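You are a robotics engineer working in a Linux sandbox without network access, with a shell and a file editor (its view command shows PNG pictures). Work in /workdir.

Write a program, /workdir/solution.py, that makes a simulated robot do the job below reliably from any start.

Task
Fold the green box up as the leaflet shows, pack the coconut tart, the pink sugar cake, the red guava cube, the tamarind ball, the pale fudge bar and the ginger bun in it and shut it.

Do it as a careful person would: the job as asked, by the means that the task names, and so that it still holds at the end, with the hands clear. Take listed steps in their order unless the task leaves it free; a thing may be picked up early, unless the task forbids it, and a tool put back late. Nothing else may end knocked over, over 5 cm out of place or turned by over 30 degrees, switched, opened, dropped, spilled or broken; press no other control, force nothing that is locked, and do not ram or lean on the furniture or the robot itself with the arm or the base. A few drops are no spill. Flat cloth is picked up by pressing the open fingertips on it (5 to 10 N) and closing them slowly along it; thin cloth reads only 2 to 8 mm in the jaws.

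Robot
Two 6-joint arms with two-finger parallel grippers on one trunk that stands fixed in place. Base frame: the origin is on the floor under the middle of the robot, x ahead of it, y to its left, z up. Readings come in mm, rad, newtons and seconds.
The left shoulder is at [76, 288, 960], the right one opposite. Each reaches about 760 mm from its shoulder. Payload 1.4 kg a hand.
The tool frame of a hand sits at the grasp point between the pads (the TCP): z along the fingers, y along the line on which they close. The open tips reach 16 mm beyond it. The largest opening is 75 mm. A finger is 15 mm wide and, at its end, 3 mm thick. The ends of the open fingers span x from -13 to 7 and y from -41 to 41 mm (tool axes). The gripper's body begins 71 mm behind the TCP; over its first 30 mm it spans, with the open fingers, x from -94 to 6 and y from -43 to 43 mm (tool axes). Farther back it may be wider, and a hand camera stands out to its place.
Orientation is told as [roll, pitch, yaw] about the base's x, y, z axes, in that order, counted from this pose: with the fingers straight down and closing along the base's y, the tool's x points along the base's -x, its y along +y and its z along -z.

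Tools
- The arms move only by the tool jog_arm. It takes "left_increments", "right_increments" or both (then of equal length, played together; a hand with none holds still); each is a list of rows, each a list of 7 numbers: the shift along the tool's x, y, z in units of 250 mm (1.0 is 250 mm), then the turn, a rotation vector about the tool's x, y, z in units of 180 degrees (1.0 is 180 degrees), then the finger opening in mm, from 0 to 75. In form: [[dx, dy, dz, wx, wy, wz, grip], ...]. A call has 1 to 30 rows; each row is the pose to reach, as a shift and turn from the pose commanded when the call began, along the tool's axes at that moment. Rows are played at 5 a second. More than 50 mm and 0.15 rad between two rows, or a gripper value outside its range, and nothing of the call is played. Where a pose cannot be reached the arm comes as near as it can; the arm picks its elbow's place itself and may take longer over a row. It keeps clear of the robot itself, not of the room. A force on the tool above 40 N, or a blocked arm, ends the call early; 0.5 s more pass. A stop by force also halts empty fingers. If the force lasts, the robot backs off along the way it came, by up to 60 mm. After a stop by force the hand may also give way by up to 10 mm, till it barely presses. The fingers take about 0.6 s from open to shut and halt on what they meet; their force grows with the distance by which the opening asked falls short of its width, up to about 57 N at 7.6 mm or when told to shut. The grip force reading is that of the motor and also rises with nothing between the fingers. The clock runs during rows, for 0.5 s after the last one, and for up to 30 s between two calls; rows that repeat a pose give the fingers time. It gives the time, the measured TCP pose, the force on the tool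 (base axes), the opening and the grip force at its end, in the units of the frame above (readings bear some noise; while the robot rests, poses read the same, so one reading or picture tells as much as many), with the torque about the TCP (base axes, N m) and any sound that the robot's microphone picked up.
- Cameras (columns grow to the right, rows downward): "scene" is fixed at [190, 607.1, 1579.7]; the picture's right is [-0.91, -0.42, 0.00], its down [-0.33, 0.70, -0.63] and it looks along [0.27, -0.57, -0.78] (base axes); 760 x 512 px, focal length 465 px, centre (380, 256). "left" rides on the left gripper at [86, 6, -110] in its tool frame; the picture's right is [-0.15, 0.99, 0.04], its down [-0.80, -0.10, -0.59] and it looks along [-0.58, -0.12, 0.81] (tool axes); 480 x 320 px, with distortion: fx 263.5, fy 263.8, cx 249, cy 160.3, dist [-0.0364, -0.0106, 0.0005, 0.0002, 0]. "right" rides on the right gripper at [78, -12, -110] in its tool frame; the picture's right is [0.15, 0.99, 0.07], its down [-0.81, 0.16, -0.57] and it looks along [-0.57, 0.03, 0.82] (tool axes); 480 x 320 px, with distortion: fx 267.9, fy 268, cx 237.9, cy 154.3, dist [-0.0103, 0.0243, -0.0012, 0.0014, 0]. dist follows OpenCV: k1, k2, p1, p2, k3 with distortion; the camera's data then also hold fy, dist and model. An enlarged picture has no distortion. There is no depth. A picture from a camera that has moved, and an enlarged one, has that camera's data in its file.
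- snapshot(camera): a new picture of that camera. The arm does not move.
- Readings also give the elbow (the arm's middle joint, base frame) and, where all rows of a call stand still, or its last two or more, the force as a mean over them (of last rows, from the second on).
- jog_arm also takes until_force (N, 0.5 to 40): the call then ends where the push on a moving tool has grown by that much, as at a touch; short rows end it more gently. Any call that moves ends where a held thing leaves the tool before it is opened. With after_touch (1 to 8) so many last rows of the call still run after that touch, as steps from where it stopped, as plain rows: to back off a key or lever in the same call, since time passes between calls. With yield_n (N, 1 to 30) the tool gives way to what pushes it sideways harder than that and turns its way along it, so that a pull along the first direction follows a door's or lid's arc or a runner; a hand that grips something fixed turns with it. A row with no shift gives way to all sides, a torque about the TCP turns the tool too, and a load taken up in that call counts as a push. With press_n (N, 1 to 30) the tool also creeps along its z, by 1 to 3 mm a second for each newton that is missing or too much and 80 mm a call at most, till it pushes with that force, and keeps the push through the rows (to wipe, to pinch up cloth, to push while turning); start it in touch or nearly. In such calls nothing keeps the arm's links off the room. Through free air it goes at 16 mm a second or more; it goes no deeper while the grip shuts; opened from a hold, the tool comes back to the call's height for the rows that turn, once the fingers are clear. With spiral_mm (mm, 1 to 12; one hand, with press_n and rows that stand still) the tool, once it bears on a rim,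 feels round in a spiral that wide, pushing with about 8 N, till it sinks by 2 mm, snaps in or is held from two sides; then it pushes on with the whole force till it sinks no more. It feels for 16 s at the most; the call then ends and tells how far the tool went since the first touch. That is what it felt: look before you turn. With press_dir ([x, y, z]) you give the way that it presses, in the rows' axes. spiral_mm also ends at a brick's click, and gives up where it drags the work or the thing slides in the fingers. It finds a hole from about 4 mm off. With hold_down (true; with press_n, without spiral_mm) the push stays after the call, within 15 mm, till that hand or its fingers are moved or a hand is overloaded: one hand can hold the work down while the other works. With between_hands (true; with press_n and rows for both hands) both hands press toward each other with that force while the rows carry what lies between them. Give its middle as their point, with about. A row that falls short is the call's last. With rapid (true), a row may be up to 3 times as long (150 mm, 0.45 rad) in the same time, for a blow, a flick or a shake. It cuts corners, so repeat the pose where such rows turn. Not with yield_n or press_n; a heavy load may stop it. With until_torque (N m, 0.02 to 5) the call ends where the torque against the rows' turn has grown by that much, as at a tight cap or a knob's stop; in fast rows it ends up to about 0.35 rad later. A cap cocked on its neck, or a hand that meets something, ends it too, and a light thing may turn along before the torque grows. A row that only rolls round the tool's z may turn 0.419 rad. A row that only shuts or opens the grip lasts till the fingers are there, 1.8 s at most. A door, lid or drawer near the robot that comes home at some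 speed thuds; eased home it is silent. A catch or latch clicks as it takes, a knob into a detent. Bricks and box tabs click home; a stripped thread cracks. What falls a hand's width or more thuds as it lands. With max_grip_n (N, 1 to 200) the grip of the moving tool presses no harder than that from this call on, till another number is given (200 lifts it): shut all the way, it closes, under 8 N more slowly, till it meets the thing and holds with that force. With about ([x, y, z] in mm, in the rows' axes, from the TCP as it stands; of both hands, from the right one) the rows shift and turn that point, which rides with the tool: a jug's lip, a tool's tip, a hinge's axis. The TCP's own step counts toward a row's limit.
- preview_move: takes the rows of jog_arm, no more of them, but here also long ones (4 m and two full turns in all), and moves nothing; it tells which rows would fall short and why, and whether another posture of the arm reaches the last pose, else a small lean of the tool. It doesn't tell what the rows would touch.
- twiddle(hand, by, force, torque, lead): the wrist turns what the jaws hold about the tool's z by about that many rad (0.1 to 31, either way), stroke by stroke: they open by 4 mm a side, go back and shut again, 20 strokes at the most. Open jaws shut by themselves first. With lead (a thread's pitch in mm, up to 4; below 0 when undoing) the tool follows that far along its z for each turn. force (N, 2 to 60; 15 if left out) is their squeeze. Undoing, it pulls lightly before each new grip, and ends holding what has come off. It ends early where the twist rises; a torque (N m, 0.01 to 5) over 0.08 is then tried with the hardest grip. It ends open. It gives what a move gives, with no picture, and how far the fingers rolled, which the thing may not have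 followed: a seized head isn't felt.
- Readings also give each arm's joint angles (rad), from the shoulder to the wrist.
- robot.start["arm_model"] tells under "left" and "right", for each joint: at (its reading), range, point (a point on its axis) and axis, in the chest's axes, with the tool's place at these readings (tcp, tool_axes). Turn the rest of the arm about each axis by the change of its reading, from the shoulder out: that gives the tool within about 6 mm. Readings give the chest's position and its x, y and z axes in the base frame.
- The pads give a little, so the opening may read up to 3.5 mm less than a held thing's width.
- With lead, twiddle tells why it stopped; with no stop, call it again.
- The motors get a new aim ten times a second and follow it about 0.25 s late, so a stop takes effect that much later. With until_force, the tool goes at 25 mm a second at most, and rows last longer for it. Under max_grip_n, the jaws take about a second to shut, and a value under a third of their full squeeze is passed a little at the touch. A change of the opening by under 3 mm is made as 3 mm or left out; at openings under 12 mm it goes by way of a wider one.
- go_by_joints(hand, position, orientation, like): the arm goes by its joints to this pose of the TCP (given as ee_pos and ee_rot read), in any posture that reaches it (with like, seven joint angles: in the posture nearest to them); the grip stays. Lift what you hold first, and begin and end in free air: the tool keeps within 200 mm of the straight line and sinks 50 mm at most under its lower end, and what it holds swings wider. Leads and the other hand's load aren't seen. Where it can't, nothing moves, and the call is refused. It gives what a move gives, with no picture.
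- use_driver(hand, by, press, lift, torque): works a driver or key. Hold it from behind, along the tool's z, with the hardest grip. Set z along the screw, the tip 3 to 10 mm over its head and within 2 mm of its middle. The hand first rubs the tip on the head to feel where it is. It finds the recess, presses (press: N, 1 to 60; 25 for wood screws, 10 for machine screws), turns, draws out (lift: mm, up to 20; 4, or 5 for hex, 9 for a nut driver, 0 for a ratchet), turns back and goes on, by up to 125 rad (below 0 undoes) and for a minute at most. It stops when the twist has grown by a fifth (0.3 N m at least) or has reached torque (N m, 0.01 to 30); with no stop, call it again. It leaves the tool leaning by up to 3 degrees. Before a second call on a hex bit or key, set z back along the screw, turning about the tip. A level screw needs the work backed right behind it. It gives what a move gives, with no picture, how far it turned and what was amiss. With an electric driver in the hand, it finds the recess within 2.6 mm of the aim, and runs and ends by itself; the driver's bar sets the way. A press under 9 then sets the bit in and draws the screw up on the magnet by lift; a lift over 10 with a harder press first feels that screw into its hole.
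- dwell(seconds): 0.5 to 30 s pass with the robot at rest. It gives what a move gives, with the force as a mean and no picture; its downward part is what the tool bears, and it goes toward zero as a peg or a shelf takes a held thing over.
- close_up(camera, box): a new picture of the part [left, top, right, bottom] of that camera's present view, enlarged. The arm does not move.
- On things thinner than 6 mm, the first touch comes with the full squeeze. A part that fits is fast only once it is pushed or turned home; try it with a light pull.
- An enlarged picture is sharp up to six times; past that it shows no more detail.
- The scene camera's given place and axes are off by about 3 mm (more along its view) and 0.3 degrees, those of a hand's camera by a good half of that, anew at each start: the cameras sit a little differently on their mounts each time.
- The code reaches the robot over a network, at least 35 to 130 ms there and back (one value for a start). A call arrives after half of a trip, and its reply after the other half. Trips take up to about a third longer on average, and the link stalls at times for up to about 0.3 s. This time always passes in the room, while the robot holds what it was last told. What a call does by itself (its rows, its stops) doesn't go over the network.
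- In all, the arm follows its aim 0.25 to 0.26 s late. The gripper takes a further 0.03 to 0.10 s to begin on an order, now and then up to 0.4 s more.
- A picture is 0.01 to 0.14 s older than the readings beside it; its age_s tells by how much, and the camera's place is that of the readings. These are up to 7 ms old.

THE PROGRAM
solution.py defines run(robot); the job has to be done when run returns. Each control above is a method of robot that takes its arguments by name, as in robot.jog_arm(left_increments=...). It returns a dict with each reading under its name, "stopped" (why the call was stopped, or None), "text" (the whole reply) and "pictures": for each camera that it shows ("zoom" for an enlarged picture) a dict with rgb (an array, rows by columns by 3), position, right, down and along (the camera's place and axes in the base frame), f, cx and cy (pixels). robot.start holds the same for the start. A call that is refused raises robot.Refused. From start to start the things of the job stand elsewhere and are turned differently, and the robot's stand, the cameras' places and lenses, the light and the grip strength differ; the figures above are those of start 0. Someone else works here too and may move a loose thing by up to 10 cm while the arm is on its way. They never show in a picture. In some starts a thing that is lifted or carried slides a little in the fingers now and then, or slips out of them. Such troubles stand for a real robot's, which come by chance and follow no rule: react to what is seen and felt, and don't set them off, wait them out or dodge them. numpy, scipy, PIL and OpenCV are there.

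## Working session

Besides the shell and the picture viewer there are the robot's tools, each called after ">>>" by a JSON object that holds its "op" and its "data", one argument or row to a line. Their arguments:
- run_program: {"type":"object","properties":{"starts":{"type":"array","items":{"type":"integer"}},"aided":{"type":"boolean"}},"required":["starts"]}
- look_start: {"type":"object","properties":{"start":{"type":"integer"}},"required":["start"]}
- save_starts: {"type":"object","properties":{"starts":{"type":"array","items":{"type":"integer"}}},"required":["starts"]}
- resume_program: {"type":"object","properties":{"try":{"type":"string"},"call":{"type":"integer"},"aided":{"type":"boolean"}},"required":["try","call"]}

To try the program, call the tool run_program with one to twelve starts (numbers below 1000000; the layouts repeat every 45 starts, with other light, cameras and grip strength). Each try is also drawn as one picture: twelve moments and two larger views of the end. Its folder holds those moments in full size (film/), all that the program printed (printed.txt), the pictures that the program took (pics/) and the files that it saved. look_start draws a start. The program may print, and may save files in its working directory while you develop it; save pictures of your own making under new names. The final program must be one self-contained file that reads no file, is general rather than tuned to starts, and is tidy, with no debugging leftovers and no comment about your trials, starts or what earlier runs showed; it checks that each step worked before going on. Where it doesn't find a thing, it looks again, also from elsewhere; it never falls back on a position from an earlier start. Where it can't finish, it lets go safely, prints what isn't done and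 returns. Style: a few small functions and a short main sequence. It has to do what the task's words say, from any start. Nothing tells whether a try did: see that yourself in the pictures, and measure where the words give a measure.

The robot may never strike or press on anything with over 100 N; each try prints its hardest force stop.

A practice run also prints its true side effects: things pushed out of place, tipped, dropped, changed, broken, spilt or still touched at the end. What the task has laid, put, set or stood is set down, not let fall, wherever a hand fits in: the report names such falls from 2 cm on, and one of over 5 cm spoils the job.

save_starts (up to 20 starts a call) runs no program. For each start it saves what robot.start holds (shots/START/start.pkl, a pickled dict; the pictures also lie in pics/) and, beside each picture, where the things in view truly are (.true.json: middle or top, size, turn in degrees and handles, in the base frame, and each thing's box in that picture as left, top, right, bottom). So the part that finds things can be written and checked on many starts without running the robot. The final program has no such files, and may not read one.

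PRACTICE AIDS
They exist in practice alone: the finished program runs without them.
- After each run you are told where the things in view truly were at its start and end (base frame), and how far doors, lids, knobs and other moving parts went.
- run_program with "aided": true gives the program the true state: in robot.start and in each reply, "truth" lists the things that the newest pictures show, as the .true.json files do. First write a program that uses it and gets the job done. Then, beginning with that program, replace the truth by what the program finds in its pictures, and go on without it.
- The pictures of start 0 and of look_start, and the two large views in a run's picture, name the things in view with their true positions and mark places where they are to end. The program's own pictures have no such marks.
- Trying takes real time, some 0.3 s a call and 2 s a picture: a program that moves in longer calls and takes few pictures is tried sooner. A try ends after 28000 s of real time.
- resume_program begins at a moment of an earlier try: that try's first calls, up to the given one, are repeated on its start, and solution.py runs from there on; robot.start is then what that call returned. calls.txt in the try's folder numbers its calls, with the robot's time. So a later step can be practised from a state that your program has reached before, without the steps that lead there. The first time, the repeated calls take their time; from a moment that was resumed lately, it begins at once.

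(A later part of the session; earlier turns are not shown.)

```bash
cd /workdir && ls && ls dev && wc -l dev/*.py solution.py && cat dev/core.py
```

```text
dev
pics
runs
shots
solution.py
start0
states
__pycache__
an1.py
an2.py
back1.py
cal1.pkl
cal1.py
cal2.py
close1.py
core.py
dry.py
ex.py
fing.py
fold.py
front1.py
front2.py
keep.py
keep2.py
keep3.py
leaf.py
lib0.py
lib1.py
lower1.py
mont.py
pack1.py
phase1.py
phase2.py
r2.py
r3.py
reach.py
steps.py
stroke_old.py
top.py
tuck1.py
u.py
wings2.py
   23 dev/an1.py
   20 dev/an2.py
   17 dev/back1.py
   73 dev/cal1.py
   29 dev/cal2.py
   32 dev/close1.py
  206 dev/core.py
   30 dev/dry.py
   51 dev/ex.py
   19 dev/fing.py
  110 dev/fold.py
   29 dev/front1.py
   19 dev/front2.py
   21 dev/keep.py
   22 dev/keep2.py
    7 dev/keep3.py
   22 dev/leaf.py
   79 dev/lib0.py
   79 dev/lib1.py
   33 dev/lower1.py
   16 dev/mont.py
   31 dev/pack1.py
   29 dev/phase1.py
   41 dev/phase2.py
   41 dev/r2.py
   14 dev/r3.py
   23 dev/reach.py
   86 dev/steps.py
   25 dev/stroke_old.py
   16 dev/top.py
   24 dev/tuck1.py
   26 dev/u.py
   20 dev/wings2.py
   44 solution.py
 1357 total
from collections import namedtuple

import cv2
import numpy as np
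from scipy.ndimage import gaussian_filter1d, map_coordinates
from scipy.optimize import least_squares
from scipy.spatial.transform import Rotation

X, Y, Z = np.eye(3)
DOWN = np.diag([-1.0, 1.0, -1.0])
TIP = np.array([1.0, 0.0, 16.0])
JOINTS = [0, 1, 3, 4, 5, 6]
STIFFNESS = np.array([70, 70, 70, 30, 10, 10]) * 1000.0  # N mm per rad
FLEX = 0.1

# A place for the fingertips, with the opening, and the force that they apply
# at `lever` mm along the closing line.
Way = namedtuple("Way", "p R grip force lever", defaults=(0 * Z, 0.0))


class Trouble(Exception):
    """A step did not go as planned."""


def turn(axis, degrees):
    return cv2.Rodrigues(np.radians(degrees) * np.asarray(axis, float))[0]


def exp(vector):
    return cv2.Rodrigues(np.asarray(vector, float))[0]


def log(R):
    return Rotation.from_matrix(R).as_rotvec()


def polar(degrees):
    return np.array([np.cos(np.radians(degrees)), np.sin(np.radians(degrees))])


class Arm:
    """One soft arm, with its joint offsets, friction and give made up for."""

    def __init__(self, robot, name):
        self.robot, self.name, self.other = robot, name, None
        model, chest = robot.start["arm_model"][name], np.array(robot.start["chest position"])
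        self.zero, self.range, self.points, self.axes = (
            np.array(model[key])[JOINTS] for key in ("at", "range", "point", "axis"))
        self.points += chest
        self.axes /= np.linalg.norm(self.axes, axis=1, keepdims=True)
        self.tool = Rotation.from_matrix(np.transpose(model["tool_axes"])).as_matrix()
        self.tip = model["tcp"] + chest + self.tool @ TIP
        self.q = self.aim = self.command = self.zero
        self.offset = np.zeros(6)
        self.lead = np.array([[-4, -25, -19, -14, -13, -13], [4, 23, 10, 15, 14, 12]]) / 1000
        self.sense, self.nudge = np.zeros((2, 6))
        self.way = Way(*self.pose(), 75)
        self.reply, self.adrift = robot.start, False

    def forward(self, q):
        """Fingertip place, tool axes and Jacobian at these joint angles."""
        R, shift, axes, points = np.eye(3), np.zeros(3), [], []
        for axis, point, angle in zip(self.axes, self.points, q - self.zero):
            axes.append(R @ axis)
            points.append(R @ point + shift)
            step = exp(axis * angle)
            shift, R = shift + R @ (point - step @ point), R @ step
        p = R @ self.tip + shift
        return p, R @ self.tool, np.vstack([np.cross(axes, p - points).T, np.transpose(axes)])

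    def pose(self):
        return self.forward(self.q + self.offset)[:2]

    def solve(self, way, seed=None):
        """Joint readings for a way point, or None where it is out of reach."""
        if seed is None:
            x, y, _ = way.p - 170 * way.R[:, 2] - self.points[0]
            seed = np.array([np.arctan2(y, x) * self.axes[0, 2], 0.7, 1.6, 0.5, 1.57, 0])
        q = seed
        for _ in range(40):
            p, R, J = self.forward(q + self.offset)
            error = np.r_[way.p - p, 200 * log(way.R @ R.T)]
            if np.abs(error).max() < 0.05:
                return q
            J[3:] *= 200
            step = np.linalg.solve(J.T @ J + 10 * np.eye(6), J.T @ error)
            q = np.clip(q + step * min(1, 0.4 / np.abs(step).max()), *(self.range + [0.03, -0.03]).T)
        return None

    def joints(self, way, seed=None):
        q = self.solve(way, seed)
        if q is None:
            raise Trouble(f"the {self.name} hand cannot reach {np.round(way.p)}")
        return q

    def lines(self, ways, speed, count=None):
        """Joint aims, five a second, along straight lines through the way points."""
        path, a, q = [], self.way, self.aim
        for b in ways:
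            twist = log(b.R @ a.R.T)
            length = max(np.linalg.norm(b.p - a.p), 150 * np.linalg.norm(twist),
                         abs(b.grip - a.grip) / 1.5, 1.5 * np.linalg.norm(b.force - a.force))
            steps = count or max(1, int(np.ceil(5 * length / speed)))
            for t in np.arange(1, steps + 1) / steps:
                p, _, grip, force, lever = (u + t * (v - u) for u, v in zip(a, b))
                way = Way(p, exp(t * twist) @ a.R, grip, force, lever)
                q = self.joints(way, q)
                path.append((q, way))
            a = b
        return path

    def go(self, *ways, speed=120, wait=0.0, **options):
        """Straight through the way points, then `wait` seconds at the last."""
        path = self.lines(ways, speed)
        self.play(path + path[-1:] * int(5 * wait), options)

    def go_both(self, mine, others, steps):
        """Both hands in step, with so many rows for each pair of way points."""
        self.play(self.lines(mine, 0, steps), {}, self.other.lines(others, 0, steps))

    def swing(self, way):
        """Through free air by the joints."""
        if self.adrift:
            self.rejoin()
        q = self.joints(way)
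        count = int(np.abs(q - self.aim).max() / 0.11) + 2
        self.play([(step, way) for step in np.linspace(self.aim, q, count)[1:]], {})

    def settle(self, way, tolerance=2.0):
        """Go to a free way point and nudge the joints until the readings agree with it."""
        before = self.q
        self.go(way, speed=70, wait=0.4)
        for j in np.flatnonzero((self.q - before) * self.sense > 0.01):
            side = int(self.sense[j] > 0)
            self.lead[side, j] += np.clip(self.command[j] - self.q[j] - self.lead[side, j], -0.015, 0.015) / 4
        for _ in range(4):
            if np.linalg.norm(self.pose()[0] - way.p) < tolerance:
                return
            miss = np.where(np.abs(self.aim - self.q) > 0.003, self.aim - self.q, 0)
            self.nudge = np.where(miss * self.sense < 0, 0, self.nudge + np.clip(0.8 * miss, -0.015, 0.015))
            self.sense = np.where(miss, np.sign(miss), self.sense)
            self.go(way, wait=0.2)

    def commands(self, path):
        """Joint commands that lead the aims by friction and load."""
        commands, last = [], self.motor if self.way.force.any() else self.q
        previous = self.command
        for q, way in path:
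            _, R, J = self.forward(q + self.offset)
            give = J.T @ np.r_[way.force, np.cross(way.lever * R[:, 1], way.force)] / STIFFNESS
            motor = q + FLEX * give
            self.nudge = self.nudge * np.exp(-np.abs(motor - last) / 0.03)
            self.sense, last = np.clip(self.sense + (motor - last) / 0.0012, -1, 1), motor
            lead = self.lead.mean(0) + self.sense * (self.lead[1] - self.lead[0]) / 2
            command = np.clip(motor + give + lead + self.nudge, *(self.range + [0.01, -0.01]).T)
            step = J @ (command - previous)
            count = int(max(np.linalg.norm(step[:3]) / 44, np.linalg.norm(step[3:]) / 0.14)) + 1
            commands += [(c, way.grip) for c in np.linspace(previous, command, count + 1)[1:]]
            previous = command
        (self.aim, self.way), self.motor = path[-1], last
        return commands

    def rows(self, commands):
        p0, R0, _ = self.forward(self.command)
        rows = []
        for self.command, grip in commands:
            p, R, _ = self.forward(self.command)
            shift = R0.T @ (p - R @ TIP - p0) + TIP
            rows.append(np.r_[shift / 250, log(R0.T @ R) / np.pi, np.clip(grip, 0, 75)].tolist())
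        return rows

    def play(self, path, options, others=None):
        plans = {arm: arm.commands(aims) for arm, aims in ((self, path), (self.other, others)) if aims}
        length = max(map(len, plans.values()))
        for i in range(0, length, 30):
            rows = {arm.name + "_increments": arm.rows((plan + plan[-1:] * length)[i:min(i + 30, length)])
                    for arm, plan in plans.items()}
            reply = self.robot.jog_arm(**rows, **options)
            self.read(reply)
            if reply["stopped"] or "out of reach" in reply["text"]:
                for arm in plans:
                    arm.lose_track()
                raise Trouble(reply["stopped"] or [l for l in reply["text"].split("\n") if "out of reach" in l][0])

    def read(self, reply):
        for arm in (self, self.other):
            arm.reply, arm.q = reply, np.array(reply[arm.name + "_joint angles"])[JOINTS]

    def lose_track(self):
        self.aim = self.command = self.q
        self.way, self.adrift = Way(*self.pose(), self.way.grip), True

    def rejoin(self):
        """Set the robot's own commanded pose anew, after a move that was cut short."""
        p, R, _ = self.forward(self.command)
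        self.read(self.robot.go_by_joints(hand=self.name, position=(p - R @ TIP).tolist(),
                                          orientation=Rotation.from_matrix(R @ DOWN).as_euler("xyz").tolist()))
        self.adrift = False

    @property
    def width(self):
        return self.reply[self.name + "_gripper_width"]

    @property
    def squeeze(self):
        return self.reply[self.name + "_grasp_force"]
```

```bash
cd /workdir && cat dev/fold.py dev/ex.py dev/steps.py
```

```text
from core import *


class Place(namedtuple("Place", "origin yaw")):
    """Where the box is: the table under the middle of its base, with y toward the lid."""

    @property
    def R(self):
        return turn(Z, self.yaw)

    def at(self, x, y, z=0.0):
        return self.origin + self.R @ [x, y, z]


def upright(camera):
    """Tool axes with the fingers straight down and the hand's camera on this side."""
    return np.column_stack([camera, np.cross(camera, Z), -Z])


class Crease:
    """Hand poses across one crease. Tilt leans the hand the way that the panel folds."""

    def __init__(self, place, hinge, out, camera):
        self.hinge, self.out = place.at(*hinge), place.R @ out
        self.level = upright(place.R @ camera)

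    def way(self, u, z, tilt, grip, press=0.0, lever=0.0):
        R = turn(np.cross(self.out, Z), tilt) @ self.level
        return Way(self.hinge + u * self.out + z * Z, R, grip, -press * Z, lever * self.level[:, 1] @ self.out)

    def straddle(self, inside, tilt, width, z=3.0, press=0.0):
        """The inner fingertip is this far inside the crease."""
        u, rise = polar(tilt) * width / 2
        return self.way(u - inside, z + rise, tilt, width, press, -width / 2)

    def pinch(self, angle, radius, grip=0.0, z=2.0):
        u, rise = radius * polar(angle)
        return self.way(u, z + rise, angle - 90, grip)


def most(arm, way_at, values):
    """The first of the values whose way point is within reach."""
    for value in values:
        if arm.solve(way_at(value)) is not None:
            return value
    raise Trouble("out of reach")


def grip(arm, opening, force=200, wait=0.6):
    arm.go(arm.way._replace(grip=opening), speed=999, wait=wait, max_grip_n=force)


DEBUG = lambda *a, **k: None


def stroke(arm, crease, width, rest, dip=-3.5, top=10):
    """Pin the card with one fingertip and lever the panel's edge up with the other. Gives its new rest angle."""
    inside = 69 - width * polar(rest)[0]
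    land = crease.straddle(inside, -6, 75, z=7, press=4)
    arm.settle(crease.straddle(inside, -6, 75, z=22))
    arm.go(land._replace(force=0 * Z), land._replace(lever=-land.lever),
           crease.straddle(inside, dip, 75, press=27)._replace(lever=0.3 * land.lever), speed=30)
    grip(arm, 0, 19, 1.0)
    DEBUG("shut w%.1f S%.0f" % (arm.width, arm.squeeze))
    span = arm.width
    way = crease.straddle(min(inside, inside + span - 67), top, span)
    arm.go(way._replace(grip=0, force=-27 * (Z + 0.2 * crease.out)), speed=40, wait=4)
    DEBUG("top w%.1f S%.0f" % (arm.width, arm.squeeze))
    held = arm.width > width + 3
    grip(arm, 75)
    arm.go(arm.way._replace(force=0 * Z), crease.straddle(inside, 0, 75, z=45))
    angle = rest + np.degrees(span * polar(top + 2)[1] / width)
    return min(0.58 * angle, angle - 14) if held else rest


def catch(arm, crease, width, rest):
    """Take a raised panel by its faces. Gives the radius at which it is held."""
    def outer(u, z, tilt, span):
        return crease.way(*([u, z] - polar(tilt) * span / 2), tilt, span)
    edge, top = width * polar(rest)
    tilt = most(arm, lambda t: outer(edge + 20, 4, t - 3, 50), range(int(np.clip(rest - 60, -25, 0)), 10, 3))
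    z = max(4, 3 + top / 2 + 17 * polar(tilt)[1])
    arm.swing(outer(edge + 25, top + 35, tilt, 55))
    arm.settle(outer(edge + 14, z + 6, tilt, 55))
    DEBUG("pre")
    arm.go(outer(edge + 8, z, tilt, 45), outer(0.65 * edge + 3, z, tilt, 20), speed=40)
    arm.go(outer(0.3 * edge, width / 2, tilt, 0), speed=999, wait=0.6, max_grip_n=200)
    DEBUG("catch")
    if not 1 < arm.width < 5:
        raise Trouble("missed")
    return (arm.pose()[0][2] - crease.hinge[2] - 2) / polar(tilt)[0]


def follow(arm, path, push, limit, ahead=4):
    """Push along a dense path, with the force raised until the card gives way.

    The force of each way point is the unit direction to push in."""
    points, here, aside = np.array([way.p for way in path]), 0, 0 * Z
    for _ in range(len(path)):
        aim, normal = path[min(here + ahead, len(path) - 1)], path[here].force
        aside = aside - normal * (aside @ normal)
        arm.go(aim._replace(force=push * normal + aside), speed=60)
        p = arm.pose()[0]
        here = int(np.linalg.norm(points - p, axis=1).argmin())
        DEBUG("%d/%d f%.1f s%.1f" % (here, len(path), push, np.linalg.norm(aside)))
        if here >= len(path) - 2:
            return push
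        aside += 0.08 * (points[here] - p)
        push = np.clip(push + 0.17 * (aim.p - p) @ normal, 0, limit)
    raise Trouble("the card does not give way")
from core import *
import pickle,os,copy
from lib0 import parts,boxpose
np.set_printoptions(linewidth=200,suppress=True,precision=1)
OFF0=[[-5.1,1.1,10.4,-17.4,-2.8,23.7],[16.6,-15.4,41.9,-78.9,-3.9,45.8]]
def _key(r): return '/workdir/states/%s_%s.pkl'%(r['t'],'_'.join(str(v) for v in r['left_ee_pos']+r['right_ee_pos']))
Arm.__getstate__=lambda s:{**s.__dict__,'robot':None,'reply':{k:v for k,v in s.reply.items() if k not in('pictures','truth')}}
_play=Arm.play
EXTRA={}
def play(s,*a):
    try: _play(s,*a)
    finally: pickle.dump(({s.name:s,s.other.name:s.other},EXTRA),open(_key(s.reply),'wb'))
Arm.play=play
def arms(robot):
    if robot.start['t']==0:
        L,R=Arm(robot,'left'),Arm(robot,'right');L.other,R.other=R,L
        for a,o in zip((L,R),OFF0): a.offset=np.array(o)/1000;a.way=Way(*a.pose(),75)
        return L,R
    v=lambda f:np.array(os.path.basename(f)[:-4].split('_'),float)
    k=v(_key(robot.start));f=min(os.listdir('/workdir/states'),key=lambda f:np.abs(v(f)-k).sum());d=np.abs(v(f)-k).sum()
    if d>1: print('STATE OFF',d.round(1))
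    A,e=pickle.load(open('/workdir/states/'+f,'rb'));EXTRA.update(e)
    for a in A.values():
        a.robot=robot
        if not hasattr(a,'nudge'): a.nudge=np.zeros(6);a.lead=np.array([[-4, -25, -19, -14, -13, -13], [4, 23, 10, 15, 14, 12]])/1000
    return A['left'],A['right']
class Ex:
    def __init__(s,robot):
        s.r=robot;s.L,s.R=arms(robot);s.O=np.array([0,0,736.3]);s.loc()
    def loc(s):
        c,y,t=boxpose(s.r.snapshot(camera='scene'));s.B=turn(Z,y);s.yaw=y;s.O[:2]=c[:2]-s.B[:2,1]*81.5*(1-polar(t)[0])
    def W(s,*p): return s.O+s.B@np.array(p,float)
    def st(s,tag,*names,h='left',cam=None):
        a=s.L if h=='left' else s.R;p,R=a.pose();B=s.B;ex=[]
        if names:
            r=s.r.snapshot(camera=cam or h);ex=[[parts(r).get(n) for n in names]]
            try:c,y,t=boxpose(r);ex+=[(B.T@(c-s.O)).round(),y,t]
            except: pass
        print(tag,B.T@(p-s.O),'e',B.T@(p-a.way.p),np.degrees(B.T@log(R@a.way.R.T)),'F',(B.T@a.reply[h+'_force']).round(),a.width,a.squeeze,*ex)
    def frame(s,sd):
        s.H=s.W(sd*106.5,0,0);s.out=s.B@[sd,0,0];s.R0=s.B@turn(Z,-90)@DOWN
    def T(s,t): return turn(np.cross(s.out,Z),t)@s.R0
    def pt(s,v): return s.H+s.out*v[0]+Z*v[1]
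    def I(s,a,t,w,P=0,z=3,k=1,g=None): return Way(s.pt(np.array([-a,z])+polar(t)*w/2),s.T(t),w if g is None else g,-P*Z,-k*w/2*np.sign(s.R0[:,1]@s.out))
    def P(s,al,r,g,P=0,z=0): return Way(s.pt(r*polar(al)+[0,z]),s.T(al-90),g,-P*Z)
from fold import *
def _look(s):
    s.loc()
    if abs((s.yaw+150)%360-180)>90: s.yaw=(s.yaw+360)%360-180;s.B=turn(Z,s.yaw)
    return Place(s.O.copy(),s.yaw)
Ex.look=_look
from ex import *
import fold
PAN={'left side':((-106.5,20),-X,Y,42.5),'right side':((106.5,20),X,Y,42.5),'left lid wing':((-101.7,212),-X,-Y,35),'right lid wing':((101.7,212),X,-Y,35),'lid flap':((-25,277.5),Y,-X,35),'inner wall':((0,-131.3),-Y,-X,40.5)}
def ang(x,n):
    for cam in('left','scene','right'):
        a=parts(x.r.snapshot(camera=cam)).get(n)
        if a is not None: return a
def cre(P,n): return Crease(P,*PAN[n][:3])
def raise_(x,n,need):
    fold.DEBUG=lambda t:print(t,ang(x,n),end=' | ');x.L.swing(cre(x.look(),n).straddle(30,-6,75,z=70))
    for k in range(10):
        rest=ang(x,n) or 0;print('rest',rest)
        if rest>=need: return rest
        try: print('est %.0f'%stroke(x.L,cre(x.look(),n),PAN[n][3],rest),end=' ')
        except Trouble as e: print(e);free(x.L)
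def over(x,n,rest,to=None,then=None,top=155):
    L=x.L;P=x.look();c=cre(P,n);fold.DEBUG=lambda t:None
    r=catch(L,c,PAN[n][3],rest);print('r',r)
    L.go(c.pinch(90,r),speed=80)
    if to: c=cre(to,n);L.go(c.pinch(90,r,z=4),speed=80)
    a=most(L,lambda a:c.pinch(a+3,r),range(top,80,-2))
    L.go(*(c.pinch(b,r) for b in np.linspace(90,a,4)),speed=70,wait=10);print(n,a,ang(x,n))
    b=max(.59*a,88)
    L.go(*(c.pinch(b,r) for b in np.linspace(a,b,4)),speed=100)
    if then: c=cre(then,n);L.go(c.pinch(b,r,z=4),speed=80)
    L.settle(c.pinch(b,r),4)
    grip(L,60);L.go(c.pinch(b,80,60));print('off',ang(x,n))
def free(L):
    w=L.way._replace(grip=75,force=0*Z);L.go(w,w._replace(p=w.p+80*Z),max_grip_n=200)
def lean(direction,t,side):
    """Fingers leaning along `direction` (closing line in the upright plane)."""
    d=np.array([*polar(direction),0]);return turn(np.cross(d,Z),t)@upright(side*np.cross(d,Z))
def park(x,zoom=True):
    L=x.L
    L.go(L.way._replace(p=L.way.p+Z*max(0,x.O[2]+130-L.way.p[2])))
    L.swing(home(L,-.3))
    L.swing(home(L,-1.6))
    if zoom: pic(x)
def unpark(x):
    x.L.swing(home(x.L,-.3))
def pic(x,at=(0,40),s=150):
    from lib0 import proj
    c=x.r.snapshot(camera='scene')['pictures']['scene'];u,v=proj(c,x.look().at(*at))
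    v=min(v,512-s*2/3)
    x.r.close_up(camera='scene',box=[int(u-s),int(v-s*2/3),int(u+s),int(v+s*2/3)])
def ears(x):
    L,R=x.L,x.R;P=x.look();Rr=lean(P.yaw+88,45,-1)
    R.swing(Way(np.array([300,0,950.]),Rr,0))
    for sx,nm in((-1,'left'),(1,'right')):
      H=lambda z,f=0:Way(P.at(-sx*75,-155,z),Rr,0,-f*Z)
      R.swing(H(70));R.settle(H(15),4);R.go(H(3),H(3,10),speed=30)
      for sy,n in((-1,nm+' front ear'),(1,nm+' back ear')):
        def at(a,g,z=29,r=35):
            c,s=polar(a);d=np.array([-sx*s,sy*c,0]);return Way(P.at(*(r*d+[sx*108.5,sy*78,z])),upright(P.R@d*sx),g)
        L.swing(at(0,36,90));L.settle(at(0,36,52),3);L.settle(at(0,36),3);grip(L,0);x.st('pinch',n,nm+' side')
        L.go(*(at(a,0) for a in range(15,151,15)),speed=130,wait=8);x.st('held',n,nm+' side')
        L.go(at(120,0),at(88,0),speed=130);grip(L,30);L.go(at(88,30,90));x.st('off',n,nm+' side')
      R.go(H(3),H(70))
    R.go(Way(P.at(-40,-330,120),Rr,0))
def home(a,j): return Way(*a.forward(np.array([j,0.0,1.75,1.25,1.57,0])+a.offset)[:2],a.way.grip)
def carry(x,n,rest,to,r=27):
    L=x.L;c=cre(x.look(),n)
    L.swing(c.pinch(rest,100,45));L.settle(c.pinch(rest,55,45),3);L.go(c.pinch(rest,r,45));grip(L,0)
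    L.go(c.pinch(rest,r,z=5));c=cre(to,n);L.go(c.pinch(rest,r,z=5),speed=80);L.settle(c.pinch(rest,r),4)
    grip(L,45);L.go(c.pinch(rest,100,45));print(x.look())
def pitched(P,way,th,pivot=(0,81.5,0)):
    T=turn(P.R@X,-th);o=P.at(*pivot);return way._replace(p=o+T@(way.p-o),R=T@way.R)
FW=('front wall','wall top','inner wall','left front ear','right front ear','left side','right side')
def angs(x,names=FW):
    a={}
    for cam in('scene','left','right'):
        a={**parts(x.r.snapshot(camera=cam)),**a}
        if all(n in a for n in names): break
    return [a.get(n) for n in names]
def brief(x,h,names):
    def f(tag):
        a=x.L if h=='left' else x.R;p,R=a.pose();t=parts(x.r.snapshot(camera=h))
        print(tag,'e',*(x.B.T@(p-a.way.p)).round().astype(int),'r',*np.degrees(x.B.T@log(R@a.way.R.T)).round().astype(int),'F',*(x.B.T@a.reply[h+'_force']).round().astype(int),'|',*(t.get(n) for n in names))
    fold.DEBUG=f;return f
def hold(P,a,z=18,g=0,up=0):
    w=pitched(P,Way(P.at(0,-77.8,z),P.R@turn(Y,-22)@upright(-X),g),a);return w._replace(p=w.p+up*Z)
def prop(P,a,r=125,back=0): return Way(P.at(-25,81.5-r*polar(a)[0]-back,r*polar(a)[1]-4),lean(P.yaw+75,68,-1),0)
def lidway(P,b,l,t,off=0,f=0,dr=0):
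    d=max(0,109-t-b-l);c,s=27*polar(d)
    y,z=[81.5,1.5]+43.5*polar(b)+(154-c+dr)*polar(b+l)+(4+s+off)*polar(b+l-90)
    return Way(P.at(0,y,z),P.R@turn(X,-t)@turn(Y,-15-max(0,t)/3)@upright(-X),0,f*P.R@[0,*polar(b+l+90+d)])
```

```bash
cd /workdir && cat solution.py; cat dev/dry.py; cat dev/mont.py
```

```text
import sys,os
sys.path.insert(0,'/workdir/dev')
from steps import *
LID=('back wall','lid','left lid wing','right lid wing')
import pack1
def run(robot):
    x=Ex(robot);L,R=x.L,x.R;P=x.look()
    if P.yaw<40: R.swing(Way(P.at(0,-220,150),lean(P.yaw+80,48,-1),0));grip(R,0);unpark(x)
    def st(t):
        Q=x.look();print(t,angs(x,LID),Q.origin[:2].round(),Q.yaw,boxpose(robot.snapshot(camera='scene'))[2])
    Q=Place(np.array([425,205,P.origin[2]]),85)
    if P.yaw<40:
        K=lambda *a,**k:lidway(P,*a,**k)
        W=lambda y,z,f=0:Way(P.at(0,y,z),lean(P.yaw+80,48,-1),0,f*P.R@Y)
        R.swing(W(-130,90));R.settle(W(-95,30),3);R.go(W(-82,30),speed=30)
        L.swing(K(50,0,0,dr=90));L.go(K(36,0,33,15,dr=70),K(36,0,33,15))
        keys=((38,0,33),(60,3,8),(75,5,-9),(88,8,-22),(88,28,-22),(88,45,-15),(88,54,-8))
        L.go(*(K(*k,f=2*(k[0]>40)) for k in keys),speed=80,wait=10);st('held')
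        L.go(K(70,45,-15),K(52,30,-5),K(52,28,-5,25),speed=60);L.go(K(52,28,-5,25,dr=60));R.go(W(-110,40),W(-220,150));st('free')
        P=x.look()
        side=lambda P:Crease(P,(106.5,-10),X,Y)
        c=side(P);L.swing(c.pinch(100,180,36));L.settle(c.pinch(90,55,36),3);L.go(c.pinch(90,27,36));grip(L,0)
        L.go(*(side(Place(P.origin+t*(Q.origin-P.origin),P.yaw+t*(Q.yaw-P.yaw))).pinch(90,28) for t in(.25,.5,.75,1)),speed=70);L.settle(L.way,3)
        grip(L,36);L.go(side(Q).pinch(90,70,36),L.way._replace(p=Q.at(170,0,150),grip=0))
    P=x.look() if robot.start['t'] else Q;b0,l0=[v or d for v,d in zip(angs(x,LID[:2]),(50,31))];print(P,b0,l0)
    def T(side,b,l,out=0,f=0,dn=0):
        y,z=[81.5,1.5]+43.5*polar(b)+95*polar(b+l)+15*polar(b+l+90)
        return Way(P.at(side*(105+out),y,z),P.R@turn(X,-np.interp(b+l,[100,170],[48,32]))@turn(Y,22*side)@upright(Y),0,P.R@[-side*f,0,-dn])
    for a,sd in((L,1),(R,-1)):
        a.swing(T(sd,b0,l0,70));a.settle(T(sd,b0,l0,32),3)
    keys=[(b0,l0,22,0,0),(b0+3,l0+3,0,8,0),(72,36,0,8,1),(88,40,0,8,1),(90,60,0,8,1),(90,80,0,8,1.5)]
    fix=np.zeros((2,3))
    for i,(a,b) in enumerate(zip(keys,keys[1:])):
        for k in np.linspace(a,b,5)[1:]:
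            ws=[T(sd,*k) for sd in(1,-1)]
            L.go_both(*([w._replace(p=w.p+P.R@f)] for w,f in zip(ws,fix)),2)
            e=np.array([P.R.T@(w.p-h.pose()[0]) for w,h in zip(ws,(L,R))]);e0=e.round()
            e[:,0]=e[:,0].mean()
            if i<2: e[:,2]-=e[:,2].mean()
            fix+=.6*e
        print(*-e0,end=' ');st(b[1]);[robot.snapshot(camera=h) for h in('left','right')]
        if e0[0,0]-e0[1,0]>45: break
    L.go_both(*([h.way._replace(force=0*Z,p=h.pose()[0]+o*sd*P.R@X) for o in(0,30)] for h,sd in((L,1),(R,-1))),4);st('off')
    park(x);st('end')
import sys;sys.path.insert(0,'/workdir/dev')
import ex,core,runpy,pickle
from core import *
BODY=np.array([(x,y,z) for x in(-94,6) for y in(-43,43) for z in(-71,-101)]+[(x,y,z) for x in(66,106) for y in(-20,20) for z in(-100,-130)]+[(-90,y,-47) for y in(-26,26)])-TIP
class Rb:
    start=pickle.load(open('/workdir/shots/0/start.pkl','rb'))
    def __getattr__(s,n): return lambda **k:s.start
log=dict(w=(1e9,),z=(1e9,),b=(1e9,))
def play(s,path,options,others=None):
    if others:
        for a,b in zip(path,others): play(s,[a],{});play(s.other,[b],{})
        return
    import traceback
    where=[f'{f.name}:{f.lineno}' for f in traceback.extract_stack() if 'core' not in f.filename and 'dry' not in f.filename][-1]
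    po,Ro=s.other.pose();wo=po+Ro@([-44,0,-166]-TIP);bo=po+BODY@Ro.T
    for q,way in path:
        p,R,_=s.forward(q+s.offset);w=p+R@([-44,0,-166]-TIP);b=p+BODY@R.T
        for k,v in(('w',np.linalg.norm(w-wo)),('z',b[:,2].min()-736.3),('b',np.linalg.norm(b[:,None]-bo,axis=2).min())): log[k]=min(log[k],(round(v),where,(p-[385,280,736]).round().tolist(),R[:,0].round(1).tolist(),int(np.linalg.norm(b[:,None]-bo,axis=2).argmin())))
    s.aim,s.way=path[-1];s.q=s.command=s.aim
core.Arm.play=play
core.Arm.width=property(lambda s:float(sys.argv[4]) if len(sys.argv)>4 else 2.5)
def loc(s): s.O[:2]=[float(v) for v in sys.argv[1:3]];s.yaw=float(sys.argv[3]);s.B=turn(Z,s.yaw)
ex.Ex.loc=loc;ex.Ex.st=lambda *a,**k:None
import steps;steps.ang=lambda x,n:40;steps.boxpose=lambda r:(0,0,0)
_a=ex.arms
def arms(r):
    L,R=_a(r);L.q=L.aim=L.command=np.array([-1,0.0,1.75,1.25,1.57,0]);L.way=Way(*L.pose(),75);return L,R
ex.arms=arms
try: runpy.run_path('/workdir/solution.py')['run'](Rb())
finally: print(log)
#!/usr/bin/env python3
# usage: mont.py run cols width [glob filter] [from:to]
import sys,glob,cv2,numpy as np
run=sys.argv[1];cols=int(sys.argv[2]);w=int(sys.argv[3]);pat=sys.argv[4] if len(sys.argv)>4 else '*'
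d=sorted(glob.glob('/workdir/runs/*'),key=lambda p:int(p.split('/')[-1].split('_')[0]))[-1] if run=='last' else glob.glob('/workdir/runs/%03d_*'%int(run))[0]
fs=[f for f in sorted(glob.glob(d+'/pics/*'+pat+'*.png')) if '/000_' not in f] if '/' not in pat else sorted(glob.glob(d+'/'+pat))
if len(sys.argv)>5:
    a=sys.argv[5]
    fs=eval('fs['+a+']') if ':' in a else [fs[int(i)] for i in a.split(',')]
h=int(w*512/760);ims=[]
for f in fs:
    im=cv2.imread(f);im=(255*(im/255.)**.7).astype(np.uint8)
    im=cv2.resize(im,(w,h),interpolation=cv2.INTER_AREA);cv2.putText(im,f.split('/')[-1][:-4],(3,14),0,.5,(0,0,255),1);ims.append(im)
while len(ims)%cols: ims.append(ims[0]*0)
cv2.imwrite('/tmp/m.png',np.vstack([np.hstack(ims[i:i+cols]) for i in range(0,len(ims),cols)]))
print(d,len(fs))
```

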